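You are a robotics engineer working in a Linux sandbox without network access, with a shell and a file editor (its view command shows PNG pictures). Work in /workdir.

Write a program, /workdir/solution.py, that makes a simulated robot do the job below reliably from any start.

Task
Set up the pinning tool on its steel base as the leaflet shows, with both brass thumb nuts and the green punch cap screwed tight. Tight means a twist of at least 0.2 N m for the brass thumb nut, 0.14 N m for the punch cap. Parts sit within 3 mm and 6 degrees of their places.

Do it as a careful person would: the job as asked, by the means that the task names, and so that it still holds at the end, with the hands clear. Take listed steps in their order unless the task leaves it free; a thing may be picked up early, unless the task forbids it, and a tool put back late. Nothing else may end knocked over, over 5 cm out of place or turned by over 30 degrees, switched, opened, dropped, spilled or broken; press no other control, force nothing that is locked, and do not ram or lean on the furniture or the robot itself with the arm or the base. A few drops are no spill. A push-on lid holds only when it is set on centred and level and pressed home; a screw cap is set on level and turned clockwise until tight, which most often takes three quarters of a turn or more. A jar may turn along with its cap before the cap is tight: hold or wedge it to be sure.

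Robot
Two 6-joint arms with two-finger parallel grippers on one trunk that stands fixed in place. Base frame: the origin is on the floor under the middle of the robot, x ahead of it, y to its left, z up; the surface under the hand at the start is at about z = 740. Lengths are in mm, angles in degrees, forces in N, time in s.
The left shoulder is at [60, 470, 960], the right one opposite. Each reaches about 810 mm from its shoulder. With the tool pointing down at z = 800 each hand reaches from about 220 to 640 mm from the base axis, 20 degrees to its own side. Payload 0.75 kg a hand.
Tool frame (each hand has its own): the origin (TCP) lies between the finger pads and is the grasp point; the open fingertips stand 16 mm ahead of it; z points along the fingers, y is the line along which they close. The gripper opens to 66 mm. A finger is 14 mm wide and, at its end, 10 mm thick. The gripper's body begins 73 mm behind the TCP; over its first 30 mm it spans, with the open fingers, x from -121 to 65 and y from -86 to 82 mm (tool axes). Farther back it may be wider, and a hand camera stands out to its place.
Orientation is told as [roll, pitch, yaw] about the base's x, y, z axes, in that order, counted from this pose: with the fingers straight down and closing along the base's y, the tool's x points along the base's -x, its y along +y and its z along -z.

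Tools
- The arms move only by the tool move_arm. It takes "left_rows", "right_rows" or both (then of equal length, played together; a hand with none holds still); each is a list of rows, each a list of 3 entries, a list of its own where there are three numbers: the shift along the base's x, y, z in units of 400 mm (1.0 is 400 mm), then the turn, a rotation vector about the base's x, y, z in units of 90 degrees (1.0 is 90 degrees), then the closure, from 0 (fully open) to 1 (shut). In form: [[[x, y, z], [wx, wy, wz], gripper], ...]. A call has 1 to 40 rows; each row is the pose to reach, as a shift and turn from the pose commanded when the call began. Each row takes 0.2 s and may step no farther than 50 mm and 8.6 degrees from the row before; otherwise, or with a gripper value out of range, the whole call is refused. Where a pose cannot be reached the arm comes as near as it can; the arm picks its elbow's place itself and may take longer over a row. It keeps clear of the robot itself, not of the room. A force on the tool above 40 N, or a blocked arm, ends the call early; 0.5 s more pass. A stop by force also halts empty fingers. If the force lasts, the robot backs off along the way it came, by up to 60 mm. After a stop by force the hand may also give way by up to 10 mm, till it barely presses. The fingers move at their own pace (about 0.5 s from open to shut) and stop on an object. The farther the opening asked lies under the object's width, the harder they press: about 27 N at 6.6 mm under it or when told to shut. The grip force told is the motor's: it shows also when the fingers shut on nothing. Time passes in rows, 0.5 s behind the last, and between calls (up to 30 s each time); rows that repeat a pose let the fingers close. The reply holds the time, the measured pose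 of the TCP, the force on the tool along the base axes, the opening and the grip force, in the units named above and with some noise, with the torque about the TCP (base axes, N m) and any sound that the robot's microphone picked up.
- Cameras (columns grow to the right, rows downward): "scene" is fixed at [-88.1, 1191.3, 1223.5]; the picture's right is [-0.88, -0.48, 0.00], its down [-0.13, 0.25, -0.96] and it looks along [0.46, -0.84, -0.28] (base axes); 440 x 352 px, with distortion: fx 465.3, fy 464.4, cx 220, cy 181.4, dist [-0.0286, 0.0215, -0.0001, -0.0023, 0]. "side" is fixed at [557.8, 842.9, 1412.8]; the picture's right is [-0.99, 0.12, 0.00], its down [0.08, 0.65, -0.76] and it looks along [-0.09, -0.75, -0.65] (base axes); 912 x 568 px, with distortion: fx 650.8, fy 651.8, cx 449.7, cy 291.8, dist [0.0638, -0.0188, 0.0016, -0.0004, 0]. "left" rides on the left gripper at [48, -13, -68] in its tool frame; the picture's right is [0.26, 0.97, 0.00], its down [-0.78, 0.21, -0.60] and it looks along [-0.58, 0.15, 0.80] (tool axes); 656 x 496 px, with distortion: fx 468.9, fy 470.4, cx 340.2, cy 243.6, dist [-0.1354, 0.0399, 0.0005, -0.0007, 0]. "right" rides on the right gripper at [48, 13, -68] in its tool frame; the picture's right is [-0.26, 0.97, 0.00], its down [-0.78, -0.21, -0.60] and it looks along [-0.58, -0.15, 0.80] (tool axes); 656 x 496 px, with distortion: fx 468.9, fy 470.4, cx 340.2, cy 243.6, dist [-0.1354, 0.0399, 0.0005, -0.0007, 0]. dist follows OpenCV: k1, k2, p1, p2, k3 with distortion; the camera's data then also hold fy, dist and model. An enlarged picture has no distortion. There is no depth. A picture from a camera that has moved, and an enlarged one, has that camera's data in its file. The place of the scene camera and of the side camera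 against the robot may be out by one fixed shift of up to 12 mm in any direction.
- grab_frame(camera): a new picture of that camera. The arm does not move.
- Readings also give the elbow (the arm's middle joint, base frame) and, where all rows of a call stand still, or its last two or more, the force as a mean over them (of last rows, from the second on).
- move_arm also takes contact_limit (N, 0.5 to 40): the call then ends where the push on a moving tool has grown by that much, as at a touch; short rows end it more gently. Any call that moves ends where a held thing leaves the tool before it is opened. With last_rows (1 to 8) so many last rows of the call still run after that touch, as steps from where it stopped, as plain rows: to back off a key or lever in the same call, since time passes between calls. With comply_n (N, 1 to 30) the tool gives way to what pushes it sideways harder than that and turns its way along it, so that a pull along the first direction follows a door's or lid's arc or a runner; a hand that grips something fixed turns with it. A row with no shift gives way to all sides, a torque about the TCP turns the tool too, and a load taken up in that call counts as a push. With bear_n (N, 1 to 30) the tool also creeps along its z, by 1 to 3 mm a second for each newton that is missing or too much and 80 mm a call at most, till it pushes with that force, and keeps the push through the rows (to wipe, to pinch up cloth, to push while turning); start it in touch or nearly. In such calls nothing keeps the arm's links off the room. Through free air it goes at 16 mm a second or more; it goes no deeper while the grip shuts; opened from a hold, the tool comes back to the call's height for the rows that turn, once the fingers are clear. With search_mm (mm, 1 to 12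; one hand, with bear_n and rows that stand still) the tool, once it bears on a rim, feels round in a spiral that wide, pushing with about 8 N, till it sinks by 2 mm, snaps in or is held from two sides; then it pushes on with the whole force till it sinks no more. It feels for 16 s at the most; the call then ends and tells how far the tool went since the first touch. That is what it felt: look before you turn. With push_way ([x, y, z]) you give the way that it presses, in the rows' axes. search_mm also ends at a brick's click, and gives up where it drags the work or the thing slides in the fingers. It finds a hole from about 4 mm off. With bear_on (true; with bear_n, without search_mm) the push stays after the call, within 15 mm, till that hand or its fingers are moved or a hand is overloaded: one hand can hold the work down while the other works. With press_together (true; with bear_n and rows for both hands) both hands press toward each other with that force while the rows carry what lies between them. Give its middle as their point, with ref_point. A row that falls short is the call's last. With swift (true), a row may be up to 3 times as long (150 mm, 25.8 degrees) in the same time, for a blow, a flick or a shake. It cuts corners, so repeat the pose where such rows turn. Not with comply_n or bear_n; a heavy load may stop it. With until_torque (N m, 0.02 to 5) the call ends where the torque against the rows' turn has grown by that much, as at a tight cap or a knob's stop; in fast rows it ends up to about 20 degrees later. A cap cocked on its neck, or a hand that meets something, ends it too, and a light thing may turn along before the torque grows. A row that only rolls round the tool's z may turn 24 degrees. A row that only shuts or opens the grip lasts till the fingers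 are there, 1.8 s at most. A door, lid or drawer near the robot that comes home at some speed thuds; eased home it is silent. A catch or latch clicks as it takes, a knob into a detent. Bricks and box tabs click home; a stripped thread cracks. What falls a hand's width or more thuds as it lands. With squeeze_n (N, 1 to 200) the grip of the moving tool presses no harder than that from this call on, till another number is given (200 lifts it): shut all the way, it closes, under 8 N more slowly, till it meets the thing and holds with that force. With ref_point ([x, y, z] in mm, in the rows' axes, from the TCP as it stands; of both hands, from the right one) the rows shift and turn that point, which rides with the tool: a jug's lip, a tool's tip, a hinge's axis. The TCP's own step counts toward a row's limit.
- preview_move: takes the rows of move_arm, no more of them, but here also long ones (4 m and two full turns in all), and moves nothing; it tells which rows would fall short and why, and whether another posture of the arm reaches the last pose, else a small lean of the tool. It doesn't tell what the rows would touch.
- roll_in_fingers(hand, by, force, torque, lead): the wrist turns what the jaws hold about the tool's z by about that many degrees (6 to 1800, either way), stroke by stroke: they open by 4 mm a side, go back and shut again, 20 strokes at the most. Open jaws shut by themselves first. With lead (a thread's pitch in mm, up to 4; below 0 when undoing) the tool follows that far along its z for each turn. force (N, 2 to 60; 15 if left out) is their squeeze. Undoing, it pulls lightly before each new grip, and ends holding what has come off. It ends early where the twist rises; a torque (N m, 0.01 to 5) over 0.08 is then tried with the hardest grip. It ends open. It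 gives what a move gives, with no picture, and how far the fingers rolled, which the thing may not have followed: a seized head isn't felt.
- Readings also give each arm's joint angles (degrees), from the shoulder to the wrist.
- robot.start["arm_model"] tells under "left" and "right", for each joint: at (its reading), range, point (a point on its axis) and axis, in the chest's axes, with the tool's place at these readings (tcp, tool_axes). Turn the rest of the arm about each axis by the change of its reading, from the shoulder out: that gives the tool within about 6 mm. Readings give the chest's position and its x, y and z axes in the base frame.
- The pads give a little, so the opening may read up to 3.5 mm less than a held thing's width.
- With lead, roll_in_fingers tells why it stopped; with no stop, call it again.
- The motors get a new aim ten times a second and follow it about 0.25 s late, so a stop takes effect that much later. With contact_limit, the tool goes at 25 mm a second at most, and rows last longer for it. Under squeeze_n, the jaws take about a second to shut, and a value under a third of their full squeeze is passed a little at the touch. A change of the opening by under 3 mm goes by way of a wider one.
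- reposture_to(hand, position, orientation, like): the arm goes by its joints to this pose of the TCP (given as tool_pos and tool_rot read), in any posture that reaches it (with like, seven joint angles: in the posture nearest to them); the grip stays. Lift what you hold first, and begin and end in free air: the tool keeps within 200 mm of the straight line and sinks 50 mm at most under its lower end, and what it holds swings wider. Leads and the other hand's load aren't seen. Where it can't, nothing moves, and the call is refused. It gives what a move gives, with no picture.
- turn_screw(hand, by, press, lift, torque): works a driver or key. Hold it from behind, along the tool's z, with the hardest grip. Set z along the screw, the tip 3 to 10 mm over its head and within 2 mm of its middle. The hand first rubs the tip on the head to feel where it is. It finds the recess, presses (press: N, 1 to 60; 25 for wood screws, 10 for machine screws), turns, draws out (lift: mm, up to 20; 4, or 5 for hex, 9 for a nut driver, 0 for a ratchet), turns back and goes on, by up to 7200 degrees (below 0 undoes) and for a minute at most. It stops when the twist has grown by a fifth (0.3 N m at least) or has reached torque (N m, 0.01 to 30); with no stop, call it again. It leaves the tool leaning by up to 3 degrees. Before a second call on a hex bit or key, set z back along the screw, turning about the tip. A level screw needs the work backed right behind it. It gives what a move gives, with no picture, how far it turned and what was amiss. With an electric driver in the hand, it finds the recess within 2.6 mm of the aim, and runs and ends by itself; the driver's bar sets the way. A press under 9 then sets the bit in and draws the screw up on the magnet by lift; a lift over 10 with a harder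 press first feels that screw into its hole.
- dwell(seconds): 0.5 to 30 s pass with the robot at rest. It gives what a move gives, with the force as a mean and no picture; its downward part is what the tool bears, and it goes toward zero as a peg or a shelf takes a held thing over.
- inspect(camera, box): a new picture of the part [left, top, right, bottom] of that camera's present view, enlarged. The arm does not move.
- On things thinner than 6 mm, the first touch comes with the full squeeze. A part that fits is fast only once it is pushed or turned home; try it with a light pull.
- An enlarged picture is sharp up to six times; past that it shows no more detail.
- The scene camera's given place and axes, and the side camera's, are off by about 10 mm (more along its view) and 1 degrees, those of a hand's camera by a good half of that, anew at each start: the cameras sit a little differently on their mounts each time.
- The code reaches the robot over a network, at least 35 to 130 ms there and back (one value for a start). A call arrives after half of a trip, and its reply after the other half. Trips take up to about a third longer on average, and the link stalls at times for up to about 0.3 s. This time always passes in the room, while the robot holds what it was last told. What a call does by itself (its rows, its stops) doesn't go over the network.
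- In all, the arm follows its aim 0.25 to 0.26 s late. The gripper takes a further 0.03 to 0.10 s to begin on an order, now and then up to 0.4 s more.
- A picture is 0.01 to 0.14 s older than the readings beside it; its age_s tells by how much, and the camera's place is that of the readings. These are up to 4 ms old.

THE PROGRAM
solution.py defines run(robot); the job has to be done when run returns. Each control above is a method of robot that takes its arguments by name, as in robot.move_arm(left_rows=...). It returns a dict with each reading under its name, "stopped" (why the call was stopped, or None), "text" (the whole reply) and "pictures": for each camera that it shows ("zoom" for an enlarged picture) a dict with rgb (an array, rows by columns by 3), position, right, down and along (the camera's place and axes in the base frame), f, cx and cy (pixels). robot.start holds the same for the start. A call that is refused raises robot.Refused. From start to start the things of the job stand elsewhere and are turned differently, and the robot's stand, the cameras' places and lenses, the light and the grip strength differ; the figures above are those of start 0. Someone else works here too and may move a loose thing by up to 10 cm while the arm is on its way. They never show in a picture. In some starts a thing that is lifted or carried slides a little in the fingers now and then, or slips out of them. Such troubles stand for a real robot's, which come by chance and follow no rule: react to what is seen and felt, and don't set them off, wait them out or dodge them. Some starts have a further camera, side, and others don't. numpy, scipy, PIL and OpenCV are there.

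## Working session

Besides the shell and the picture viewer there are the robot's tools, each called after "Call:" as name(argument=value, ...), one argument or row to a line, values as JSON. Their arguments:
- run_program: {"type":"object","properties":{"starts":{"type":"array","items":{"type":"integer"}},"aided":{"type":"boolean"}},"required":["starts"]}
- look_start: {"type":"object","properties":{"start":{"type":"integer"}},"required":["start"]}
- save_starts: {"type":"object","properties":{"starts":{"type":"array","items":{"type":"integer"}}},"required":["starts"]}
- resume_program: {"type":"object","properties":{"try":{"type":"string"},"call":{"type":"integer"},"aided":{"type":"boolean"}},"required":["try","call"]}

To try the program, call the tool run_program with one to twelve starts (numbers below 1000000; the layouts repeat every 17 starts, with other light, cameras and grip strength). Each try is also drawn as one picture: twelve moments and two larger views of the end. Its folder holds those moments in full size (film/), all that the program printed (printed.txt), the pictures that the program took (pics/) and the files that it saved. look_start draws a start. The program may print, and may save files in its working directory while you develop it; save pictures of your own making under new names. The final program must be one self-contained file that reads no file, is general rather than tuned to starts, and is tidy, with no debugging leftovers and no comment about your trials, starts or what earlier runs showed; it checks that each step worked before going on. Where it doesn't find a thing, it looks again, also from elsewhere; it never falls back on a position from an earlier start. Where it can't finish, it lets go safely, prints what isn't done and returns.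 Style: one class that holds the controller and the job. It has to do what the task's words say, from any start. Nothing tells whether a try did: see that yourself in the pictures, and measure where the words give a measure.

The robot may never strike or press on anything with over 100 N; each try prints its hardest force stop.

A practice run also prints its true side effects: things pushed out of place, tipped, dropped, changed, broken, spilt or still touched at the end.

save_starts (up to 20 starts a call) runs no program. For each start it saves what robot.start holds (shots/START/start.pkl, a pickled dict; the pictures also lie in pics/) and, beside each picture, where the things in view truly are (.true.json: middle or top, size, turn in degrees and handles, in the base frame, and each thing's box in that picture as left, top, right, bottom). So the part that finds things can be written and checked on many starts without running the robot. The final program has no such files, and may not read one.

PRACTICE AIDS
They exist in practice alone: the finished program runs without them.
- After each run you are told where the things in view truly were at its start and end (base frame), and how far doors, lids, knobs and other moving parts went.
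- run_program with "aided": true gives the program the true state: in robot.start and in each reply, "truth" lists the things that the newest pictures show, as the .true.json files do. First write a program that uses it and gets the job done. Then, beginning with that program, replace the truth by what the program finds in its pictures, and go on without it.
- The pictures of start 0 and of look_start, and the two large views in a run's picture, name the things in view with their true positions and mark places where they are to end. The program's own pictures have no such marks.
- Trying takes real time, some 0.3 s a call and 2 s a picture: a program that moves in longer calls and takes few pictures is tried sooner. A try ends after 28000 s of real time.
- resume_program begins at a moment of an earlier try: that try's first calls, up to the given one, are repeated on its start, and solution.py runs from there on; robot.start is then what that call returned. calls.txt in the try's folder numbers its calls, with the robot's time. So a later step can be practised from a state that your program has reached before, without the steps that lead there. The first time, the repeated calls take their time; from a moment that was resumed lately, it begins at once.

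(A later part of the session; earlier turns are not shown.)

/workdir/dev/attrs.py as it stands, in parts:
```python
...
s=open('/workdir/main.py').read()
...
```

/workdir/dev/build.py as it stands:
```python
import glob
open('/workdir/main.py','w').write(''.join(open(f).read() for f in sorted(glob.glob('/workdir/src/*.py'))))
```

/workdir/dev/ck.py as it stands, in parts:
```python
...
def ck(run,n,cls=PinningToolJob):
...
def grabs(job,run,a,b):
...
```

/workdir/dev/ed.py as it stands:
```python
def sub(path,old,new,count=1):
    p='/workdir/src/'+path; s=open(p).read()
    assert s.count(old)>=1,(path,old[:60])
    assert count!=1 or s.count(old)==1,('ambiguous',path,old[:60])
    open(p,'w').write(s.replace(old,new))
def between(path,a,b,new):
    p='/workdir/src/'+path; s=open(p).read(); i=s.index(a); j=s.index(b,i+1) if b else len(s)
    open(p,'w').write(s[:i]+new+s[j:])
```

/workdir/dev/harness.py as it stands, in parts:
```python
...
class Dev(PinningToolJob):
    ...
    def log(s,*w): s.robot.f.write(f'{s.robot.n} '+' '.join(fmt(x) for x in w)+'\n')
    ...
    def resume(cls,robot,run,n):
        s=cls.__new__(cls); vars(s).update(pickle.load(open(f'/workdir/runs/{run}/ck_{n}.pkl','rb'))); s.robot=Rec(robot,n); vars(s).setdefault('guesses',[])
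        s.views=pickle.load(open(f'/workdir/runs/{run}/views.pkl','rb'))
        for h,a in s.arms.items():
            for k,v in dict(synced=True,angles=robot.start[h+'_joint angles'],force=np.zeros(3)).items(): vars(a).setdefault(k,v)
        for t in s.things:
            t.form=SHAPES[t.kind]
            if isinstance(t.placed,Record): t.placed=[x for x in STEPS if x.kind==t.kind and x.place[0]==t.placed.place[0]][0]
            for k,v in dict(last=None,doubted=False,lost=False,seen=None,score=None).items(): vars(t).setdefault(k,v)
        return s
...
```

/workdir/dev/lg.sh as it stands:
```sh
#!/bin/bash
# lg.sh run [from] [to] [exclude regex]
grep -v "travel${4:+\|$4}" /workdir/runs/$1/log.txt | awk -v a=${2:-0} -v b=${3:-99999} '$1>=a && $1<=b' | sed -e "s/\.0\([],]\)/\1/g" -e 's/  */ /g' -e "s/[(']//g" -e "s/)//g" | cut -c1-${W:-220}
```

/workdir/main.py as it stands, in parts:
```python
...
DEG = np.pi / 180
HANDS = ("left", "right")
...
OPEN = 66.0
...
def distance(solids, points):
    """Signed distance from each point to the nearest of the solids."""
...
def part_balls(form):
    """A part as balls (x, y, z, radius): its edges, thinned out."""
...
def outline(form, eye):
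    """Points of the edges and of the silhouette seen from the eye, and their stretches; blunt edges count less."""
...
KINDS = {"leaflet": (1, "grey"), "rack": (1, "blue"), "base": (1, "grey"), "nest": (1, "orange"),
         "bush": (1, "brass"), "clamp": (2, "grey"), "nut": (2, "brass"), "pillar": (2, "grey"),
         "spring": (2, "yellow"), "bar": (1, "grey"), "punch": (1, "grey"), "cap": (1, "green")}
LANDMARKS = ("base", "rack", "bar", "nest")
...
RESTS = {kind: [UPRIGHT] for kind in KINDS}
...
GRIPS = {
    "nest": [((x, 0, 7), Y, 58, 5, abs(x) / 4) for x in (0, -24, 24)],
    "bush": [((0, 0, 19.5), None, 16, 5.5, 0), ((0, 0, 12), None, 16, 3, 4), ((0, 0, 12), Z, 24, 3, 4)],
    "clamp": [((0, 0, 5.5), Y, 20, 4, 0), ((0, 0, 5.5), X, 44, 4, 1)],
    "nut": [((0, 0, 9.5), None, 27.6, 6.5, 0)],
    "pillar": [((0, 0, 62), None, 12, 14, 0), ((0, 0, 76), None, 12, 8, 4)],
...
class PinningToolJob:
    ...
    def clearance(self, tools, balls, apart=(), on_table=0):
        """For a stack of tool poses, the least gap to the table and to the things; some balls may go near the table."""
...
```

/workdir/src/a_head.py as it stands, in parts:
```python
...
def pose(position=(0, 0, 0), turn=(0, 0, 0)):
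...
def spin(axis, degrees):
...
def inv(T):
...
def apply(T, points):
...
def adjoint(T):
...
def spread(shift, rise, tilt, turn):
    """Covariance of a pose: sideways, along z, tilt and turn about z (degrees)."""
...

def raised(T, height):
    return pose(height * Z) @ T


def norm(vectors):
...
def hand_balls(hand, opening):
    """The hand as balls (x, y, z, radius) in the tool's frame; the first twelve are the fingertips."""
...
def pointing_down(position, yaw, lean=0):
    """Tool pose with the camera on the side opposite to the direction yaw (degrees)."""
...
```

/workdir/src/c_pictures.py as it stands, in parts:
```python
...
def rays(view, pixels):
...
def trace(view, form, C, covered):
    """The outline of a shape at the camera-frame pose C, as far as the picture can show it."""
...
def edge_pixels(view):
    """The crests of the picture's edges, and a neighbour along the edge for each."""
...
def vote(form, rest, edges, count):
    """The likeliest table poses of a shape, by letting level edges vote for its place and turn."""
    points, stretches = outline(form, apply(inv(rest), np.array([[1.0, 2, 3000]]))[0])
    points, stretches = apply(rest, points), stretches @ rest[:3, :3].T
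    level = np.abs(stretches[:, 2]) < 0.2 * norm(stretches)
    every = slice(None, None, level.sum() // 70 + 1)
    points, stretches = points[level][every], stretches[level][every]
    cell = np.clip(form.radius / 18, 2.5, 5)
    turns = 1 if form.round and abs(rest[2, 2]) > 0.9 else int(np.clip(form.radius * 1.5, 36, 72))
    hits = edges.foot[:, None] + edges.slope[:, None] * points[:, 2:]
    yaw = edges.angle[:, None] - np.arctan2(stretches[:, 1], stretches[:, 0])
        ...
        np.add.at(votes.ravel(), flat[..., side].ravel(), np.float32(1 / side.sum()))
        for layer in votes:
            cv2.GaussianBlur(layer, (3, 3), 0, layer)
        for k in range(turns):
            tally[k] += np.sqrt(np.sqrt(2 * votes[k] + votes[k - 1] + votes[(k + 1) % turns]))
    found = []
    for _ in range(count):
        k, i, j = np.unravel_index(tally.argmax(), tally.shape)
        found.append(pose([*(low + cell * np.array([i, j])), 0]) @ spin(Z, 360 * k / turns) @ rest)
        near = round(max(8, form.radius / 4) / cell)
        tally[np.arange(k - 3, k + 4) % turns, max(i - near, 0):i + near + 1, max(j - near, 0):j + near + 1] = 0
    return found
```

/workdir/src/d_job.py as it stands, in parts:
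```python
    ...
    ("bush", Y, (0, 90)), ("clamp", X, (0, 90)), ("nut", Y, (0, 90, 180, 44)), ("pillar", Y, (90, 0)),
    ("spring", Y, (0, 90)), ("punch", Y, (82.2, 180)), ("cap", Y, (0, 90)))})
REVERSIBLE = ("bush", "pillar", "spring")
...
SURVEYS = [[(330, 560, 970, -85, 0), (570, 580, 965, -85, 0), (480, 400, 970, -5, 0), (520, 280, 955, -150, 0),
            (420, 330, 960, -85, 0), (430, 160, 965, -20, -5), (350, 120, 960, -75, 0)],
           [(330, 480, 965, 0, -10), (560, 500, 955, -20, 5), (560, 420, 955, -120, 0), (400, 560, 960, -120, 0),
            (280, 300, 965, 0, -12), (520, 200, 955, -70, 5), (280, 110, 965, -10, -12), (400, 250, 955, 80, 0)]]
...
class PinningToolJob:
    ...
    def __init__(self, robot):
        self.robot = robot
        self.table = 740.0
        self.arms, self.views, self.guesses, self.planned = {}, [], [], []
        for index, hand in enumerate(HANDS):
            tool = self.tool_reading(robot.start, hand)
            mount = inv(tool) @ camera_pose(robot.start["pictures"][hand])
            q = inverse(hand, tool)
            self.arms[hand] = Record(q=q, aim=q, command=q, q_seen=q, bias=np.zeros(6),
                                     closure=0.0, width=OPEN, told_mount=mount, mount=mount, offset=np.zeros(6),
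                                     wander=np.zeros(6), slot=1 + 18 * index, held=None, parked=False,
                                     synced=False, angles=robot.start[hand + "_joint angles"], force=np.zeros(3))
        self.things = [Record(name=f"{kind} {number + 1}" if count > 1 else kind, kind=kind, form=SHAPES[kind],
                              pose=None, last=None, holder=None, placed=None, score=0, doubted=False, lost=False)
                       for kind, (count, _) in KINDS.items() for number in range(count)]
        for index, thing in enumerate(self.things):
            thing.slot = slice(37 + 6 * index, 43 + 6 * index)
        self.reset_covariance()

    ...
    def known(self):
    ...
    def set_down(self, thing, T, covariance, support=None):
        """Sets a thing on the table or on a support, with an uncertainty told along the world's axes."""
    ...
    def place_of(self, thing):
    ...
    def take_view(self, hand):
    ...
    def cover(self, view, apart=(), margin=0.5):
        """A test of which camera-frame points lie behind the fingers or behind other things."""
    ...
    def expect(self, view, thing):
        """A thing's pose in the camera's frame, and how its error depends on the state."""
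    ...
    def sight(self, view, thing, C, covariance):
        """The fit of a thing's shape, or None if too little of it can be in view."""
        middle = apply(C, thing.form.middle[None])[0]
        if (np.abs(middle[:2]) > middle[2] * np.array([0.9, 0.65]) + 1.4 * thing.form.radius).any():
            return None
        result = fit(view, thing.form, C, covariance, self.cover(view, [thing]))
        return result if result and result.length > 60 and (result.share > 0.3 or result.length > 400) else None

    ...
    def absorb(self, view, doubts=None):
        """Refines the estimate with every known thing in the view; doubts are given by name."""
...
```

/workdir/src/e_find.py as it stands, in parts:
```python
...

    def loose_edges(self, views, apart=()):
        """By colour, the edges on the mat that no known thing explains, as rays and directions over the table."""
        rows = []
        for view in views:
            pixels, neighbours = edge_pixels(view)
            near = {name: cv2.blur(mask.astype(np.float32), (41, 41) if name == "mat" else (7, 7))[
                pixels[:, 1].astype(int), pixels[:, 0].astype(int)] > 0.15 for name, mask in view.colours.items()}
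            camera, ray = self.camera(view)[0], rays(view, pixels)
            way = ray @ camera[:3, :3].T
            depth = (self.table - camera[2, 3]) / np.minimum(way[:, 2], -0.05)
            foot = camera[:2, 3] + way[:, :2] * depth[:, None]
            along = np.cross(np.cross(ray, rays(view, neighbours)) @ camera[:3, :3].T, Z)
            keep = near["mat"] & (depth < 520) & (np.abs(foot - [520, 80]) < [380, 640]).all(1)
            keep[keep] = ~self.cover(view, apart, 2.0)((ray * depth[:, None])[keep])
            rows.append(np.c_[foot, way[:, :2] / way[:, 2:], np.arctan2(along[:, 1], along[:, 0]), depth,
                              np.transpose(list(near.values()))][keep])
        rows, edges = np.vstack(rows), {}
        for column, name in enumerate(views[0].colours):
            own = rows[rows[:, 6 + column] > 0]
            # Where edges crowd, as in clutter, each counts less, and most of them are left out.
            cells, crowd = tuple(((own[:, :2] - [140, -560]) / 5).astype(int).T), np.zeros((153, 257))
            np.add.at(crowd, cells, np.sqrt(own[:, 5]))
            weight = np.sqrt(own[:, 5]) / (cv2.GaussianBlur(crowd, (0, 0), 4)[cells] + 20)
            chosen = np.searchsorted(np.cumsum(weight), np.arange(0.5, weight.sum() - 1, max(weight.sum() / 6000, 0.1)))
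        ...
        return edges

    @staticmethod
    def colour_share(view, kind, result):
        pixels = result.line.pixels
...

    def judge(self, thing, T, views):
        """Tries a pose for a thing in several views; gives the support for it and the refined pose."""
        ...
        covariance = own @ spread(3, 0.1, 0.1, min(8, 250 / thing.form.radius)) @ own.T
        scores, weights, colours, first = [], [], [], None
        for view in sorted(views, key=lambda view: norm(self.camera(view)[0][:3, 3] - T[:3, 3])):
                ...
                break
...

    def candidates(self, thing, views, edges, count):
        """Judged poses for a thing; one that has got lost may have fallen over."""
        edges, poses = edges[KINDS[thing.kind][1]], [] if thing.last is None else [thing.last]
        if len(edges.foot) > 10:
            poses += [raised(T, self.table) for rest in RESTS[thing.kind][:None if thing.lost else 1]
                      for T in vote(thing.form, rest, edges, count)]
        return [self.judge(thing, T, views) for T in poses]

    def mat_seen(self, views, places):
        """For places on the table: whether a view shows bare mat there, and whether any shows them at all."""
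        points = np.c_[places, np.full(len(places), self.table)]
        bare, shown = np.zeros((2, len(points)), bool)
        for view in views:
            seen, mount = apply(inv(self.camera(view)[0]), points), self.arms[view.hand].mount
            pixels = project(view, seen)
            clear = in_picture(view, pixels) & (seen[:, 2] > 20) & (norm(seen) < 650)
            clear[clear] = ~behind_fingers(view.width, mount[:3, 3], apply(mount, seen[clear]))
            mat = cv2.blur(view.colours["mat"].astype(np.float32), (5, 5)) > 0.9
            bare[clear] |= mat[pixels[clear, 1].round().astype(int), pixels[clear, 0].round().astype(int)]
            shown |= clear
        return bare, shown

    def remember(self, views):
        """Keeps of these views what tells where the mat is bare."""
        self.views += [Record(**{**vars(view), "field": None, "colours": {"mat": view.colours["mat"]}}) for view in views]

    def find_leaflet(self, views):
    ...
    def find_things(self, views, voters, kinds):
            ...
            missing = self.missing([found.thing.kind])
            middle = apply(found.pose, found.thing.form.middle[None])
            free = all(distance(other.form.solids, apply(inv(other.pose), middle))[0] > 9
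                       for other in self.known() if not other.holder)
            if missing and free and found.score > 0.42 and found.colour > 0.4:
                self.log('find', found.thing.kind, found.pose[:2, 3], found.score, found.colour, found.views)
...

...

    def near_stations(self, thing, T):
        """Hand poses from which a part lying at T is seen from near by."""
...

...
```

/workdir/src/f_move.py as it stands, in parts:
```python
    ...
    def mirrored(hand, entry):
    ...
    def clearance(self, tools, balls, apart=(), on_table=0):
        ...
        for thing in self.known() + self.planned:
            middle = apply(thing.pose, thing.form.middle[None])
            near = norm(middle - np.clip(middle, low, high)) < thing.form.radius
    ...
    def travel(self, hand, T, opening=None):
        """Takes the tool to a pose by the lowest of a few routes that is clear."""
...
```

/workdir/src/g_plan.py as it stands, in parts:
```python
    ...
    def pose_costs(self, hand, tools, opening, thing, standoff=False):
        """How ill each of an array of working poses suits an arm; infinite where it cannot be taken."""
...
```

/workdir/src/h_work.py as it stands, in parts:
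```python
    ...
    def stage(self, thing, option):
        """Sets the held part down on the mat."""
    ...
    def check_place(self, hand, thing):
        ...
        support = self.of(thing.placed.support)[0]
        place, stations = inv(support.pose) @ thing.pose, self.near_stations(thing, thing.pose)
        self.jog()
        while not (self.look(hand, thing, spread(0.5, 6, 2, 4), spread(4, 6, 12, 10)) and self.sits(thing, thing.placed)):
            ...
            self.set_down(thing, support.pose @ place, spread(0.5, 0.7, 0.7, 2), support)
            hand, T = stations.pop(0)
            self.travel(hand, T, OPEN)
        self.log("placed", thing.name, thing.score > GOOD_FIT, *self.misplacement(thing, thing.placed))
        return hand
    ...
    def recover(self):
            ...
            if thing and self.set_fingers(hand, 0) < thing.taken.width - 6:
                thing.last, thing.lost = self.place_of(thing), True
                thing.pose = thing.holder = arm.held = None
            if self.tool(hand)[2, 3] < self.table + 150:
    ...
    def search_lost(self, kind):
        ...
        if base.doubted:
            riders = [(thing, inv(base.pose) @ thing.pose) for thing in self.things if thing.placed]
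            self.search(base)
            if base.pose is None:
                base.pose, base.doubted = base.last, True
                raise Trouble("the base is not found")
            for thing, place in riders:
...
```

```bash
cd /workdir; python3 dev/build.py; python3 dev/attrs.py | grep -v top; cat dev/off.py | head -60; for r in 020_start1 020_start2 020_start3 020_start4 020_start5 020_start6 020_start7 020_start9 021_start8 021_start10 021_start11 021_start12 021_start13 021_start14 021_start15 021_start16; do [ -d runs/$r ] && grep -H "TROUBLE" runs/$r/log.txt | cut -c1-170 | head -3; done; ls runs | tail -20
```

```text
undefined methods: set()
unused: ['__init__']
long lines [255, 551, 766, 890, 994, 1221, 1329, 1332, 1498, 1594, 1685, 1731, 1750] 1805
import sys,glob,pickle,json,time; sys.path[:0]=['/workdir','/workdir/dev']
from main import *
import main
from vis0 import grid
np.set_printoptions(precision=2,suppress=True,linewidth=200)
NAME={'tool base':'base','nest block':'nest','anvil bush':'bush','strap clamp':'clamp','brass thumb nut':'nut','guide pillar':'pillar','die spring':'spring','top bar':'bar','punch':'punch','punch cap':'cap','leaflet':'leaflet'}
def readlog(run):
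    L=[]; f=open(run+'/log.pkl','rb')
    while True:
        try: L+=pickle.load(f)
        except EOFError: return L
def load(run,cls=PinningToolJob):
    L=readlog(run); fs=sorted(f for f in glob.glob(run+'/pics/*.png') if '/000_' not in f)
    job=cls(Record(start={**L[0],'pictures':L[0]['pics']})); V=[]; k=0; truth={}
    for d in L:
        for t in d.get('truth',[]):
            if t['name'] in NAME: truth[(NAME[t['name']],tuple(t['centre']))]=t
        if d is L[0]: continue
        for h in HANDS:
            if h+'_width' in d: job.arms[h].width=d[h+'_width']
        for c,p in d['pics'].items():
            rgb=cv2.imread(fs[k])[...,::-1].copy(); v=job.make_view(c,dict(p,rgb=rgb)); v.rgb=rgb; v.file=fs[k]; V.append(v); k+=1
    return job,V,[(k[0],t) for k,t in truth.items()]
def true_pose(kind,t):
    c=t['centre']
    if kind=='punch': return pose([c[0],c[1],740])@spin(Z,t['yaw']-90)@RESTS['punch'][0]
    return pose([c[0],c[1],t['foot_top_z'][0]])@spin(Z,t['yaw'])
def draw(job,v,items=None,scale=1,gamma=.8):
    im=cv2.resize((255*(v.rgb[...,::-1]/255.)**gamma).astype(np.uint8),None,fx=scale,fy=scale,interpolation=cv2.INTER_CUBIC if scale>1 else cv2.INTER_AREA); cam=job.camera(v)[0]
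    if items is None: items=[(t.form,(inv(job.arms[v.hand].mount) if t.holder else inv(cam))@t.pose,job.cover(v,[t]),(255,0,255)) for t in job.known() if t.holder in(None,v.hand)]
    for form,C,cov,col in items:
        for u in trace(v,form,C,cov).pixels: cv2.circle(im,tuple(np.round(((u+.5)*scale-.5)*8).astype(int).tolist()),5,col,-1,cv2.LINE_AA,3)
    return im
runs/020_start1/log.txt:105 TROUBLE the left arm was stopped: stopped in row 7 (left hand): the held thing left the tool; the commanded pose is now the measured one
runs/020_start1/log.txt:175 TROUBLE the bush is not found
runs/020_start1/log.txt:243 TROUBLE the bush is not found
runs/020_start2/log.txt:588 TROUBLE the punch is not seen in the fingers
runs/020_start2/log.txt:591 TROUBLE the punch is not seen in the fingers
runs/020_start2/log.txt:595 TROUBLE the punch is not seen in the fingers
runs/020_start3/log.txt:564 TROUBLE the right hand has met something
runs/020_start3/log.txt:567 TROUBLE the right hand has met something
runs/020_start3/log.txt:572 TROUBLE the right hand has met something
runs/020_start5/log.txt:119 TROUBLE the clamp 1 is not seen in the fingers
runs/020_start5/log.txt:123 TROUBLE the clamp 1 is not seen in the fingers
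runs/020_start5/log.txt:127 TROUBLE the clamp 1 is not seen in the fingers
runs/020_start7/log.txt:200 TROUBLE the left arm was stopped: stopped in row 10 (left hand): the held thing left the tool; the commanded pose is now the measured one
runs/020_start7/log.txt:562 TROUBLE the pillar 2 is not seen in the fingers
runs/020_start7/log.txt:566 TROUBLE the pillar 2 is not seen in the fingers
runs/021_start8/log.txt:250 TROUBLE the nut 2 is not where it was
runs/021_start8/log.txt:397 TROUBLE the left arm was stopped: stopped in row 7 (left hand): the held thing left the tool; the commanded pose is now the measured one
runs/021_start8/log.txt:473 TROUBLE the pillar 1 is out of reach
runs/021_start10/log.txt:207 TROUBLE the left hand has met something
runs/021_start11/log.txt:65 TROUBLE the left arm was stopped: stopped in row 12 (left hand): the held thing left the tool; the commanded pose is now the measured one
runs/021_start11/log.txt:155 TROUBLE the nest is not found
runs/021_start11/log.txt:227 TROUBLE the nest is not found
runs/021_start12/log.txt:369 TROUBLE the left hand has met something
runs/021_start12/log.txt:621 TROUBLE the punch does not sit in its place
runs/021_start12/log.txt:633 TROUBLE the fingers did not close on the punch
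runs/021_start13/log.txt:601 TROUBLE the left arm was stopped: stopped in row 19 (left hand): the held thing left the tool; the commanded pose is now the measured one
runs/021_start14/log.txt:47 TROUBLE the base is not where it was
runs/021_start14/log.txt:78 TROUBLE the left arm was stopped: stopped in row 9 (left hand): the held thing left the tool; the commanded pose is now the measured one
runs/021_start14/log.txt:504 TROUBLE the left arm was stopped: stopped in row 14 (left hand): the held thing left the tool; the commanded pose is now the measured one
016_start9
017_start9
018_start9
019_start9
020_start0
020_start1
020_start2
020_start3
020_start4
020_start5
020_start6
020_start7
021_start10
021_start11
021_start12
021_start13
021_start14
021_start15
021_start16
021_start8
```

```bash
cd /workdir/dev; cp -r ../src /tmp/src_before_finder; cat > /tmp/e1.py <<'EOF'
from ed import *
sub('c_pictures.py','''    """The likeliest table poses of a shape, by letting level edges vote for its place and turn."""''',
 '''    """The likeliest table poses of a shape with their tallies, by letting level edges vote for place and turn."""''')
sub('c_pictures.py','''        found.append(pose([*(low + cell * np.array([i, j])), 0]) @ spin(Z, 360 * k / turns) @ rest)''',
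 '''        found.append((tally.max(), pose([*(low + cell * np.array([i, j])), 0]) @ spin(Z, 360 * k / turns) @ rest))''')
sub('a_head.py','''def raised(T, height):''','''def middle_of(form, T):
    return apply(T, form.middle[None])[0]


def raised(T, height):''')
between('e_find.py','    def loose_edges(','    @staticmethod\n    def colour_share','''    def explained(self, view, pixels, things):
        """Which of the pixels lie on the outlines of these things."""
        mask = np.zeros(view.size[::-1], np.uint8)
        for thing in things:
            line = trace(view, thing.form, self.expect(view, thing)[0], self.cover(view, [thing]))
            half = line.normals[:, ::-1] * [-0.5, 0.5] * line.lengths[:, None]
            cv2.polylines(mask, list(np.stack([line.pixels - half, line.pixels + half], 1).astype(np.int32)), 0, 1, 6)
        return mask[pixels[:, 1].astype(int), pixels[:, 0].astype(int)] > 0

    def loose_edges(self, views, apart=(), around=None):
        """By colour, the edges that no known thing explains, as rays and directions over the table.

        They are taken from the bare mat, or from the whole of a circle (middle, radius), large things included.
        """
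        rows, large = [], [thing for thing in self.known() if around and thing.kind in LANDMARKS and not thing.holder]
        for view in views:
            pixels, neighbours = edge_pixels(view)
            near = {name: cv2.blur(mask.astype(np.float32), (41, 41) if name == "mat" else (7, 7))[
                pixels[:, 1].astype(int), pixels[:, 0].astype(int)] > 0.15 for name, mask in view.colours.items()}
            camera, ray = self.camera(view)[0], rays(view, pixels)
            way = ray @ camera[:3, :3].T
            depth = (self.table - camera[2, 3]) / np.minimum(way[:, 2], -0.05)
            foot, slope = camera[:2, 3] + way[:, :2] * depth[:, None], way[:, :2] / way[:, 2:]
            along = np.cross(np.cross(ray, rays(view, neighbours)) @ camera[:3, :3].T, Z)
            keep = near["mat"]
            if around:
                height = np.clip(((around[0][:2] - foot) * slope).sum(1) / norm(slope) ** 2, 0, 85)[:, None]
                keep = (norm(foot + slope * height - around[0][:2]) < around[1]) & ~self.explained(view, pixels, large)
            keep &= (depth < 520) & (np.abs(foot - [520, 80]) < [380, 640]).all(1)
            keep[keep] = ~self.cover(view, [*apart, *large], 2.0)((ray * depth[:, None])[keep])
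            rows.append(np.c_[foot, slope, np.arctan2(along[:, 1], along[:, 0]), depth,
                              np.transpose(list(near.values()))][keep])
        rows, edges = np.vstack(rows), {}
        for column, name in enumerate(views[0].colours):
            own = rows[rows[:, 6 + column] > 0]
            # Where edges crowd, as in clutter, each counts less, and most of them are left out.
            cells, crowd = tuple(((own[:, :2] - [140, -560]) / 5).astype(int).T), np.zeros((153, 257))
            np.add.at(crowd, cells, np.sqrt(own[:, 5]))
            weight = np.sqrt(own[:, 5]) / (cv2.GaussianBlur(crowd, (0, 0), 4)[cells] + 20)
            marks = np.arange(0.5, weight.sum() - 1, max(weight.sum() / 6000, 0.1))
            chosen = own[np.searchsorted(np.cumsum(weight), marks)]
            edges[name] = Record(foot=chosen[:, :2], slope=chosen[:, 2:4], angle=chosen[:, 4])
        return edges

''')
between('e_find.py','    def judge(','        scores, weights, colours, first','''    def judge(self, thing, T, views, tilted=False):
        """Tries a pose for a thing in several views; gives the support for it and the refined pose."""
        own, turn = adjoint(inv(T) @ pose(middle_of(thing.form, T))), min(8, 250 / thing.form.radius)
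        covariance = own @ (spread(3, 3, turn, turn) if tilted else spread(3, 0.1, 0.1, turn)) @ own.T
''')
between('e_find.py','    def candidates(','    def mat_seen(','''    def candidates(self, thing, views, edges, count):
        """Judged poses for a thing that rests on the table as it was laid out."""
        peaks = vote(thing.form, RESTS[thing.kind][0], edges[KINDS[thing.kind][1]], count)
        return [self.judge(thing, raised(T, self.table), views) for _, T in peaks]

    def fallen_candidates(self, thing, views, around):
        """Judged poses for a part within a circle, any way up and on top of anything."""
        edges, finds = self.loose_edges(views, around=around)[KINDS[thing.kind][1]], []
        for rest in RESTS[thing.kind]:
            peaks = [(tally, raised(T, self.table)) for height in range(0, 81, 10) if height < self.highest(around) + 5
                     for tally, T in vote(thing.form, raised(rest, height), edges, 3)]
            peaks = [T for _, T in sorted(peaks, key=lambda peak: -peak[0]) if self.gap_below(thing, T) < 9]
            finds += [self.judge(thing, T, views, tilted=True) for T in peaks[:5]]
        return finds

    def highest(self, around):
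        """How high over the table the large things within a circle stand."""
        return max([0] + [apply(thing.pose, thing.form.solids[:1, 1:4] + thing.form.solids[:1, 4:])[0, 2] - self.table
                          for thing in self.known() if thing.kind in GRIPS or thing.kind in LANDMARKS
                          and norm((middle_of(thing.form, thing.pose) - around[0])[:2]) < around[1] + thing.form.radius])

    def gap_below(self, thing, T):
        """How far a thing at this pose is from touching the table or another thing."""
        return self.clearance(T[None], part_balls(thing.form) * [1, 1, 1, 0], [thing])[0]

''')
sub('c_pictures.py','''    points, stretches = outline(form, apply(inv(rest), np.array([[1.0, 2, 3000]]))[0])''','''    if len(edges.foot) < 10:
        return []
    points, stretches = outline(form, apply(inv(rest), np.array([[1.0, 2, 3000]]))[0])''')
EOF
python3 /tmp/e1.py 2>&1 || (cd /workdir/dev; PYTHONPATH=. python3 /tmp/e1.py); cd ..; python3 dev/build.py
for r in "021_start11 65" "021_start8 397" "021_start14 504" "021_start14 78" "020_start1 105" "021_start13 601" ; do set -- $r; echo == $r; W=900 dev/lg.sh $1 $(($2-12)) $(($2+45)) "align\|lower\|look\|steer\|CHECK\|TEXT" | grep -v "^[0-9]* TRUTH \[\]" | cut -c1-420 | head -14; done
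```

```text
Traceback (most recent call last):
  File "/tmp/e1.py", line 1, in <module>
    from ed import *
ModuleNotFoundError: No module named 'ed'
== 021_start11 65
63 gripped nest 57.10 58
65 stopped stopped in row 12 left hand: the held thing left the tool; the commanded pose is now the measured one
65 TROUBLE the left arm was stopped: stopped in row 12 left hand: the held thing left the tool; the commanded pose is now the measured one
65 TRUTH [base, [385, 136, 768], -78, 0, [740, 796], nest, [319, -65, 751], -90, 6, [740, 762], bush, [359, 293, 752], 13, 0, [740, 764], clamp, [357, -13, 744], 48, 0, [740, 749], pillar, [526, 368, 788], -90, 0, [746, 831], spring, [293, 310, 760], 66, 0, [740, 780], clamp, [440, -2, 744], -150, 0, [740, 749], pillar, [526, 252, 788], -90, 0, [746, 831], spring, [432, 416, 760], 37, 0, [740, 780], bar, [568, -237, 
73 find nest [313.54 -61.56] 0.48 0.95 2
73 find nest [313.56 -61.46] 0.44 0.97 2
77 find nest [314.14 -62.8 ] 0.44 0.93 4
77 find nest [314.16 -62.75] 0.44 0.93 4
80 find nest [314.03 -62.67] 0.43 0.93 4
80 find nest [314.02 -62.68] 0.43 0.93 4
89 find nest [ 518.28 -345.76] 0.52 0.72 2
89 find nest [ 523.24 -342.87] 0.43 0.71 2
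== 021_start8 397
386 tightened nut 2 [0, 0.3024495243186509]
387 placed nut 2 True 0.32 -0.19 0.52
388 clamp True 1.2754099541728794, -2.024412140415052, 0.6269940963716025
388 TRUTH [base, [385, 81, 768], -19, 0, [740, 796], nut, [431, 42, 788], 178, 0, [781, 796], nut, [325, 78, 788], -99, 0, [781, 796]]
388 plan pillar 1 left 0.04 False [-25.5 41.96 74.42 0.63 63.01 -3.07]
395 gripped pillar 1 11.10 12
397 stopped stopped in row 7 left hand: the held thing left the tool; the commanded pose is now the measured one
397 TROUBLE the left arm was stopped: stopped in row 7 left hand: the held thing left the tool; the commanded pose is now the measured one
397 TRUTH [base, [385, 81, 768], -19, 0, [740, 796], nest, [384, 78, 766], -19, 0, [760, 772], bush, [389, 94, 772], 49, 0, [760, 784], clamp, [325, 78, 776], 161, 0, [772, 781], pillar, [526, 368, 788], -90, 0, [746, 831], spring, [410, 345, 760], -32, 0, [740, 780], clamp, [431, 42, 776], -18, 0, [772, 781], pillar, [526, 252, 789], -79, 0, [746, 831], spring, [463, 336, 760], 147, 0, [740, 780], bar, [496, -184, 7
412 find pillar [793.62 563.29] 0.50 0.96 1
412 find pillar [793.12 390.4 ] 0.49 0.98 1
412 find pillar [794.08 563.56] 0.50 0.97 1
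412 find pillar [793.62 563.29] 0.50 0.96 1
412 find pillar [793.12 390.4 ] 0.49 0.98 1
== 021_start14 504
502 gripped pillar 1 10.90 12
504 stopped stopped in row 14 left hand: the held thing left the tool; the commanded pose is now the measured one
504 TROUBLE the left arm was stopped: stopped in row 14 left hand: the held thing left the tool; the commanded pose is now the measured one
504 TRUTH [base, [430, -41, 768], -101, 0, [740, 796], nest, [428, -41, 766], -101, 0, [760, 772], bush, [445, -44, 772], 135, 0, [760, 784], clamp, [419, 18, 776], -101, 0, [772, 781], pillar, [465, 22, 787], -100, 0, [745, 830], spring, [430, 287, 760], 144, 0, [740, 780], clamp, [399, -92, 776], 80, 0, [772, 781], pillar, [550, 50, 782], -97, 0, [740, 825], spring, [358, 97, 760], 21, 0, [740, 780], bar, [583, -29
512 find pillar [ 742.15 -279.32] 0.81 0.86 1
512 find pillar [ 742.29 -279.63] 0.83 0.86 1
512 find pillar [ 742.15 -279.32] 0.81 0.86 1
514 find pillar [ 741.98 -279.18] 0.83 0.86 1
517 find pillar [ 741.88 -279.23] 0.83 0.86 1
517 find pillar [ 299.86 -241.18] 0.42 0.98 1
528 find pillar [ 299.86 -241.18] 0.42 0.96 4
530 find pillar [ 301.75 -354.42] 0.46 0.99 2
530 find pillar [ 300.87 -305.7 ] 0.45 0.97 3
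530 find pillar [ 300.88 -292.9 ] 0.44 0.96 3
== 021_start14 78
66 find base [436.78 -38.22] 0.83 1.00 2
66 search base 2 [436.78 -38.22 740.21]
66 plan nest left 27.80 False [-53.34 67.44 46. 49.76 40.72 -68.24]
76 gripped nest 57.30 58
78 stopped stopped in row 9 left hand: the held thing left the tool; the commanded pose is now the measured one
78 TROUBLE the left arm was stopped: stopped in row 9 left hand: the held thing left the tool; the commanded pose is now the measured one
78 TRUTH [base, [433, -40, 768], -100, 0, [740, 796], nest, [551, 2, 746], -16, 0, [740, 752], bush, [493, 101, 752], 145, 0, [740, 764], clamp, [335, -191, 744], -93, 0, [740, 749], pillar, [576, 268, 788], -90, 0, [746, 831], spring, [430, 287, 760], 144, 0, [740, 780], clamp, [408, -228, 744], 109, 0, [740, 749], pillar, [576, 152, 788], -90, 0, [746, 831], spring, [358, 97, 760], 21, 0, [740, 780], bar, [583, -29
86 find nest [553.82 5.81] 0.85 1.00 2
86 search nest 2 [553.82 5.81 740.09]
86 plan nest left 13.80 False [-51. 64.54 48.08 34.06 39.52 -48.76]
95 gripped nest 57.10 58
98 doubt nest 0.19 0.93 [ 1.18 -0.25 -6.64 -0.2 -2.15 0.18]
104 seat [433.77 -37.88 760.24] part [-0.36 -0.91 9.7 0.02 0.21 -0.22]
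109 seated nest [ 0.28 -3.26 21.34]
== 020_start1 105
93 placed nest True 0.07 -0.74 0.35
93 TRUTH [base, [455, 145, 768], -62, 0, [740, 796], nest, [453, 144, 766], -63, 0, [760, 772]]
93 plan bush left 7.63 False [-11.52 57.17 52.24 -3.35 69.58 -28.52]
98 doubt bush 0.73 0.82 [ 0.4 0.22 0.17 -0.06 0.08 -0.03]
103 gripped bush 14.30 16
105 stopped stopped in row 7 left hand: the held thing left the tool; the commanded pose is now the measured one
105 TROUBLE the left arm was stopped: stopped in row 7 left hand: the held thing left the tool; the commanded pose is now the measured one
105 TRUTH [base, [455, 145, 768], -62, 0, [740, 796], nest, [453, 144, 766], -63, 0, [760, 772], bush, [614, 327, 752], 176, 62, [738, 766], clamp, [317, 182, 744], 86, 0, [740, 749], pillar, [576, 418, 788], -90, 0, [746, 831], spring, [590, 233, 760], -83, 0, [740, 780], clamp, [450, -186, 744], -51, 0, [740, 749], pillar, [576, 302, 788], -90, 0, [746, 831], spring, [479, 421, 760], -175, 0, [740, 780], bar, [568,
== 021_start13 601
589 seated bar [ 0.88 21.99 60.15]
592 placed bar True 0.82 -0.57 0.34
592 TRUTH [base, [404, 29, 768], -95, 0, [740, 796], bar, [426, 26, 812], -95, 0, [800, 824]]
592 plan punch left 8.37 False [-25.47 24.9 122.12 -23.77 28.84 70.33]
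595 doubt punch 0.62 0.73 [ 1.44 -0.22 -2.75 0.39 1.56 -0.05]
599 gripped punch 13.90 14.80
601 stopped stopped in row 19 left hand: the held thing left the tool; the commanded pose is now the measured one
601 TROUBLE the left arm was stopped: stopped in row 19 left hand: the held thing left the tool; the commanded pose is now the measured one
601 TRUTH [base, [404, 29, 768], -95, 0, [740, 796], nest, [401, 29, 766], -95, 0, [760, 772], bush, [418, 27, 772], -44, 0, [760, 784], clamp, [378, -25, 776], -94, 0, [772, 781], pillar, [431, 94, 788], -82, 1, [745, 830], spring, [432, 95, 780], -60, 0, [760, 800], clamp, [387, 87, 776], 85, 0, [772, 781], pillar, [421, -41, 788], -108, 1, [745, 830], spring, [421, -41, 780], 84, 0, [760, 800], bar, [426, 26, 812]
608 find punch [289.3 247.45] 0.65 0.96 2
608 search punch 2 [289.3 247.45 741.91]
608 plan punch left 9.05 False [-28.63 19.38 133.97 -29.6 27.92 99.1 ]
611 doubt punch 0.66 0.73 [ 0.78 0.61 -2.9 -0.32 1.62 0.06]
615 gripped punch 13.90 14.80
```

```bash
cd /workdir/dev; sed -i 's/for k,v in dict(last=None,doubted=False,lost=False,seen=None,score=None)/for k,v in dict(last=None,doubted=False,lost=False,score=0)/' harness.py; cat > z1.py <<'EOF'
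from ck import *
import re,ast
for run,n in (("021_start11",65),("021_start8",397),("021_start14",504),("021_start14",78),("020_start1",105),("021_start13",601),("020_start7",200)):
    job=ck(run,n); t=[a.held for a in job.arms.values() if a.held][0]
    L=[l for l in open(f'/workdir/runs/{run}/log.txt') if l.startswith(f'{n} TRUTH')][0]
    tr=[x for x in ast.literal_eval(L.split('TRUTH ')[1]) if x[0]==t.kind]
    print(run,n,t.name,'taken',middle_of(t.form,t.taken.stage).round(),'stop',middle_of(t.form,job.place_of(t)).round(),[(x[1],x[3]) for x in tr])
EOF
python3 z1.py; grep "TRUTH" ../runs/021_start14/log.txt | head -2 | cut -c1-120; W=200 ./lg.sh 021_start14 33 50 "align\|lower\|TRUTH"
```

```text
021_start11 65 nest taken [301. -79. 746.] stop [355.  13. 832.] [([319.0, -65.0, 751.0], 6)]
021_start8 397 pillar 1 taken [523. 250. 788.] stop [484. 266. 828.] [([526.0, 368.0, 788.0], 0), ([526.0, 252.0, 789.0], 0)]
021_start14 504 pillar 1 taken [577. 157. 788.] stop [504. -38. 850.] [([465.0, 22.0, 787.0], 0), ([550.0, 50.0, 782.0], 0)]
021_start14 78 nest taken [586.  -1. 746.] stop [584.  -4. 880.] [([551.0, 2.0, 746.0], 0)]
020_start1 105 bush taken [626. 338. 752.] stop [630. 337. 868.] [([614.0, 327.0, 752.0], 62)]
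021_start13 601 punch taken [379. 256. 743.] stop [332. 266. 843.] [([290.0, 269.0, 746.0], 82)]
020_start7 200 bush taken [426. 181. 750.] stop [470. 144. 836.] [([423.0, 180.0, 752.0], 0)]
35 TRUTH [('base', [433.0, -40.0, 768.0], -100.0, 0, [740.0, 796.0]), ('nest', [584.0, -3.0, 746.0], -8.0, 0, [740.0, 75
47 TRUTH [('base', [433.0, -40.0, 768.0], -100.0, 0, [740.0, 796.0]), ('nest', [430.0, -38.0, 795.0], -100.0, 5, [785.0,
35 mount 0.95
35 find rack [575.83 214.53] 0.87 0.90 6
35 find bar [ 589.07 -290.17] 0.86 0.97 6
35 find nest [586.57 0.68] 0.85 1.00 6
35 find spring [359.23 97.87] 0.95 0.92 6
35 find spring [428.48 289.15] 0.94 0.93 5
35 find bush [494.54 103.78] 0.86 0.95 6
35 find clamp [ 413.58 -225.52] 0.84 0.97 6
35 find clamp [ 340.25 -189.98] 0.83 0.95 6
35 find nut [543.68 74.79] 0.78 0.99 6
35 find nut [600.06 -81.67] 0.76 0.99 6
35 find cap [477.67 184.46] 0.72 1.00 6
35 find punch [356.45 181.09] 0.66 0.89 6
35 doubted punch 0.14 1.00 177.48
35 survey [] [array[ 2.02, -0.1 , 0.08, -3.63, 1.15, -4.09], array[ 0.63, -0.03, -0.11, -0.53, -2.34, -0.15]]
35 CHECKPOINT survey t 61.70 cpu 37.07 MB 296
35 plan nest left 27.65 False [-53.26 67.35 45.78 49.75 41.13 -68.58]
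38 look {nest: 0.82, nut 1: 0.77, nut 2: 0.71}
40 steer 1 1.99
41 look {nest: 0.76, nut 1: 0.58}
43 steer 1 0.74
44 gripped nest 57.60 58
47 look {base: 0.47, nest: 0.74}
47 TROUBLE the base is not where it was
47 CHECKPOINT recover t 121.80 cpu 50.10 MB 296
```

```bash
cd /workdir/dev; cat > /tmp/e2.py <<'EOF'
from ed import *
between('e_find.py','    def fallen_candidates(','    def gap_below(','''    def fallen_candidates(self, thing, views, voters, around):
        """Judged poses for a thing within a circle, any way up and on top of anything."""
        edges, finds = self.loose_edges(voters, around=around)[KINDS[thing.kind][1]], []
        for rest in RESTS[thing.kind]:
            peaks = [(tally, raised(T, self.table)) for height in range(0, 81, 10)
                     for tally, T in vote(thing.form, raised(rest, height), edges, 3)]
            peaks = [T for _, T in sorted(peaks, key=lambda peak: -peak[0]) if self.gap_below(thing, T) < 9]
            finds += [self.judge(thing, T, views, tilted=True) for T in peaks[:5]]
        return [found for found in finds if self.plausible(found)]

    def plausible(self, found):
        """Whether a find has the right colour, rests on something and is not a thing known already."""
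        middle = middle_of(found.thing.form, found.pose)
        return (found.score > 0.42 and found.colour > 0.4 and self.gap_below(found.thing, found.pose) < 6
                and all(norm(middle_of(other.form, self.place_of(other)) - middle) > 7 for other in self.known()))

''')
between('e_find.py','    def near_stations(',None,'''    def stations(self, place, radius):
        """Hand poses from which a ball of this radius is in plain view, the easiest first, each from another side."""
        options, chosen = [], []
        for hand, reach in product(HANDS, radius + np.array([120, 160, 200])):
            eye, target = apply(self.arms[hand].mount, np.array([[0, 0, 0], [0, -0.15 * reach, reach]]))
            yaws, leans = np.reshape(np.meshgrid(range(0, 360, 15), (-12, 0, 15)), (2, -1))
            tools = np.array([pointing_down(place, yaw, lean) for yaw, lean in zip(yaws, leans)]) @ pose(-target)
            sight = np.linspace([*eye, 0], [*(target + (eye - target) * radius / reach), 0], 30)
            costs = self.pose_costs(hand, tools, OPEN, None) + reach / 10 + np.abs(leans) / 8
            costs += 20 * (self.clearance(tools, sight) < 0)
            costs[self.clearance(tools, hand_balls(hand, OPEN)) < 18] = np.inf
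            options += [Record(hand=hand, tool=T, yaw=yaw, cost=cost) for T, yaw, cost in zip(tools, yaws, costs)]
        for option in sorted(options, key=lambda option: option.cost):
            if np.isfinite(option.cost) and all(np.cos((option.yaw - other.yaw) * DEG) < 0.6 for other in chosen):
                chosen.append(option)
        return chosen

    def view_from(self, station):
        self.travel(station.hand, station.tool, OPEN)
        view = self.take_view(station.hand)
        self.absorb(view)
        return view

    def confirm(self, thing, T):
        """Looks closely, from two sides, at a place where the thing may be, and takes it up if it is there."""
        middle, self.planned = middle_of(thing.form, T), [Record(form=thing.form, pose=T, holder=None)]
        try:
            views = [self.view_from(station) for station in self.stations(middle, thing.form.radius)[:2]]
        finally:
            self.planned = []
        finds = [self.judge(thing, T, views, tilted=True)]
        if views and finds[0].score < 0.7:
            finds += self.fallen_candidates(thing, views, views, (middle, thing.form.radius + 25))
        found = self.judge(thing, max(finds, key=lambda found: found.score).pose, views, tilted=True)
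        self.log("confirm", thing.name, middle, middle_of(thing.form, found.pose), found.pose[:3, 2], found.score, found.colour, found.views)
        if found.score > 0.55 and found.views > 1 and self.plausible(found):
            self.set_down(thing, found.pose, spread(1.5, 1.5, 2, 2))
        return thing.pose is not None

    def search(self, thing):
        """Looks again for a thing: where it was, then all round there, then over the whole table."""
        guesses = [found for found in self.guesses if found.thing.kind == thing.kind]
        if thing.pose is not None:
            guesses, thing.whereabouts = [Record(pose=thing.pose, score=1)], middle_of(thing.form, thing.pose)
        thing.pose, thing.doubted, views, tried = None, False, [], []
        rounds = [(station, (thing.whereabouts, 125)) for station in self.stations(thing.whereabouts, 115)[:4]]
        wider = [Record(hand=hand, tool=self.mirrored(hand, entry)) for hand in HANDS for entry in sum(SURVEYS, [])]
        wider = [(station, (apply(station.tool, np.array([[-110.0, 0, 220]]))[0], 190)) for station in wider]
        for station, around in rounds + sorted(wider, key=lambda entry: norm(entry[1][0] - thing.whereabouts)):
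            for found in sorted(guesses, key=lambda found: -found.score):
                middle = middle_of(thing.form, found.pose)
                if found.score > 0.42 + 0.03 * len(tried) and all(norm(middle - place) > 20 for place in tried):
                    tried.append(middle)
                    if self.confirm(thing, found.pose):
                        return
            views.append(self.view_from(station))
            self.remember(views[-1:])
            if len(views) > 1:
                guesses = self.fallen_candidates(thing, views[-8:], views[-3:], around)
                self.log("guesses", [(*middle_of(thing.form, f.pose).round(), f.pose[2, 2].round(1), round(f.score, 2), f.views) for f in sorted(guesses, key=lambda f: -f.score)[:4]])
''')
sub('e_find.py','''            middle = apply(found.pose, found.thing.form.middle[None])
            free = all(distance(other.form.solids, apply(inv(other.pose), middle))[0] > 9
                       for other in self.known() if not other.holder)
''','''            middle = middle_of(found.thing.form, found.pose)[None]
            free = all(distance(other.form.solids, apply(inv(other.pose), middle))[0] > 9 for other in self.known())
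''')
sub('d_job.py','''                              pose=None, last=None, holder=None, placed=None, score=0, doubted=False, lost=False)''',
'''                              pose=None, holder=None, placed=None, score=0, doubted=False,
                              whereabouts=np.array([430, 0, self.table]))''')
sub('d_job.py','("punch", Y, (82.2, 180))','("punch", Y, (82.2, 180, 0))')
sub('d_job.py','middle = apply(C, thing.form.middle[None])[0]','middle = middle_of(thing.form, C)')
sub('f_move.py','middle = apply(thing.pose, thing.form.middle[None])','middle = middle_of(thing.form, thing.pose)')
sub('h_work.py','''                thing.last, thing.lost = self.place_of(thing), True
''','''                here, there = self.place_of(thing)[:2, 3], thing.taken.stage[:2, 3]
                thing.whereabouts = np.r_[here + (there - here) * 60 / max(norm(there - here), 120), self.table]
''')
sub('h_work.py','''            riders = [(thing, inv(base.pose) @ thing.pose) for thing in self.things if thing.placed]
            self.search(base)
            if base.pose is None:
                base.pose, base.doubted = base.last, True
''','''            riders, last = [(thing, inv(base.pose) @ thing.pose) for thing in self.things if thing.placed], base.pose
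            self.search(base)
            if base.pose is None:
                base.pose, base.doubted = last, True
''')
sub('h_work.py','''        place, stations = inv(support.pose) @ thing.pose, self.near_stations(thing, thing.pose)
''','''        place = inv(support.pose) @ thing.pose
        stations = self.stations(middle_of(thing.form, thing.pose), thing.form.radius)[:2]
''')
sub('h_work.py','''            hand, T = stations.pop(0)
            self.travel(hand, T, OPEN)
''','''            hand = stations[0].hand
            self.travel(hand, stations.pop(0).tool, OPEN)
''')
EOF
PYTHONPATH=. python3 /tmp/e2.py; cd ..; python3 dev/build.py; python3 dev/attrs.py | grep -v top; cd dev
cat > z2.py <<'EOF'
from ck import *
import ast
for run,n,b in (("021_start11",65,73),("021_start8",397,412),("021_start14",504,514),("021_start14",78,86),("020_start1",105,115),("021_start13",601,608)):
    job=ck(run,n,Loud); t=[a.held for a in job.arms.values() if a.held][0]
    L=[l for l in open(f'/workdir/runs/{run}/log.txt') if l.startswith(f'{n} TRUTH')][0]
    tr=[x for x in ast.literal_eval(L.split('TRUTH ')[1]) if x[0]==t.kind]
    here,there=job.place_of(t)[:2,3],t.taken.stage[:2,3]; w=np.r_[here+(there-here)*60/max(norm(there-here),120),740]
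    job.arms[t.holder].held=None; t.pose=t.holder=None
    V=grabs(job,run,n,b)[:3]
    for v in V: job.absorb(v)
    print(run,n,t.name,w.round(),[(x[1],x[3]) for x in tr],[job.camera(v)[0][:3,3].round() for v in V])
    t0=time.time(); G=job.fallen_candidates(t,V,V,(w,125)); t1=time.time()
    S=job.stations(w,115); S2=job.stations(np.array(tr[-1][1]),t.form.radius)
    print('  ',round(t1-t0,1),round(time.time()-t1,1),[(s.hand,int(s.yaw),round(s.cost)) for s in S],[(s.hand,int(s.yaw),round(s.cost)) for s in S2])
    for f in sorted(G,key=lambda f:-f.score)[:5]: print('     ',middle_of(t.form,f.pose).round(),f.pose[:3,2],round(f.score,2),round(f.colour,2),f.views)
EOF
python3 z2.py
```

```text
undefined methods: set()
unused: ['__init__']
long lines [259, 557, 773, 931, 1034, 1072, 1097, 1286, 1394, 1397, 1563, 1660, 1751, 1798, 1817] 1872
021_start11 65 nest [328. -33. 740.] [([319.0, -65.0, 751.0], 6)] [array([ 330.,  159., 1023.]), array([ 321., -165., 1024.])]
   1.0 0.2 [('left', 300, 24), ('right', 60, 24), ('left', 240, 24), ('right', 0, 24), ('right', 120, 24), ('right', 180, 25)] [('right', 60, 17), ('right', 0, 17), ('left', 270, 17), ('right', 120, 17), ('right', 180, 18)]
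      [314. -64. 751.] [-0.07 -0.07  1.  ] 0.74 0.98 2
      [314. -64. 750.] [-0.06 -0.07  1.  ] 0.73 0.98 2
      [314. -64. 751.] [-0.07 -0.07  1.  ] 0.73 0.98 2
      [314. -64. 750.] [-0.06 -0.07  1.  ] 0.64 0.99 2
      [314. -64. 750.] [-0.06 -0.07  1.  ] 0.64 0.99 2
021_start8 397 pillar 1 [503. 258. 740.] [([526.0, 368.0, 788.0], 0), ([526.0, 252.0, 789.0], 0)] [array([ 401.,  374., 1026.]), array([ 550.,  315., 1022.]), array([ 570.,  468., 1021.])]
   2.9 0.3 [('left', 330, 24), ('left', 30, 24), ('left', 270, 24), ('left', 90, 25), ('left', 210, 25)] [('left', 330, 16), ('left', 30, 16), ('left', 270, 16), ('left', 90, 17), ('left', 210, 18)]
      [523. 250. 788.] [-0.  0.  1.] 0.78 0.52 3
      [523. 250. 789.] [-0.01  0.    1.  ] 0.74 0.49 3
      [525. 254. 790.] [-0.05 -0.08  1.  ] 0.48 0.52 3
021_start14 504 pillar 1 [525.  18. 740.] [([465.0, 22.0, 787.0], 0), ([550.0, 50.0, 782.0], 0)] [array([ 483., -239., 1022.]), array([ 390., -157., 1036.]), array([ 324., -158., 1029.])]
   3.2 0.2 [('right', 45, 25), ('left', 300, 25), ('right', 105, 37)] [('left', 300, 18), ('left', 0, 22), ('right', 60, 27)]
      [552.  53. 783.] [0.01 0.02 1.  ] 0.81 0.64 2
021_start14 78 nest [585.  -2. 740.] [([551.0, 2.0, 746.0], 0)] [array([ 489., -240., 1017.]), array([ 498.,  246., 1014.])]
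   1.2 0.2 [('right', 45, 25), ('left', 315, 25)] [('left', 300, 20), ('right', 45, 20)]
      [554.   6. 746.] [-0. -0.  1.] 0.86 1.0 2
      [554.   6. 746.] [-0. -0.  1.] 0.85 1.0 2
      [554.   6. 746.] [-0. -0.  1.] 0.76 0.99 2
      [553.  12. 754.] [ 0.02 -0.04  1.  ] 0.49 0.92 2
020_start1 105 bush [628. 337. 740.] [([614.0, 327.0, 752.0], 62)] [array([ 426.,  384., 1038.]), array([ 570.,  475., 1023.]), array([ 499.,  502., 1017.])]
   1.0 0.2 [('left', 345, 24), ('left', 285, 24), ('left', 45, 25), ('left', 225, 27), ('left', 135, 31)] [('left', 45, 14), ('left', 255, 15), ('left', 195, 18), ('left', 330, 21), ('left', 120, 25)]
      [624. 317. 748.] [-0.2  -0.98  0.03] 0.78 0.96 2
      [624. 317. 748.] [ 0.2   0.98 -0.03] 0.78 0.96 2
      [622. 319. 751.] [ 0.2   0.98 -0.01] 0.72 0.95 2
      [622. 319. 751.] [-0.2  -0.98  0.01] 0.72 0.95 2
021_start13 601 punch [353. 244. 740.] [([290.0, 269.0, 746.0], 82)] [array([ 251.,  286., 1037.]), array([ 404.,  204., 1017.])]
   3.0 0.2 [('left', 315, 24), ('left', 15, 24), ('left', 255, 24), ('left', 75, 25), ('left', 195, 25), ('left', 135, 29)] [('left', 315, 14), ('left', 15, 14), ('left', 255, 14), ('left', 75, 15), ('left', 195, 16)]
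      [295. 269. 744.] [0.28 0.96 0.07] 0.68 0.94 2
      [295. 269. 744.] [0.28 0.96 0.07] 0.67 0.95 2
```

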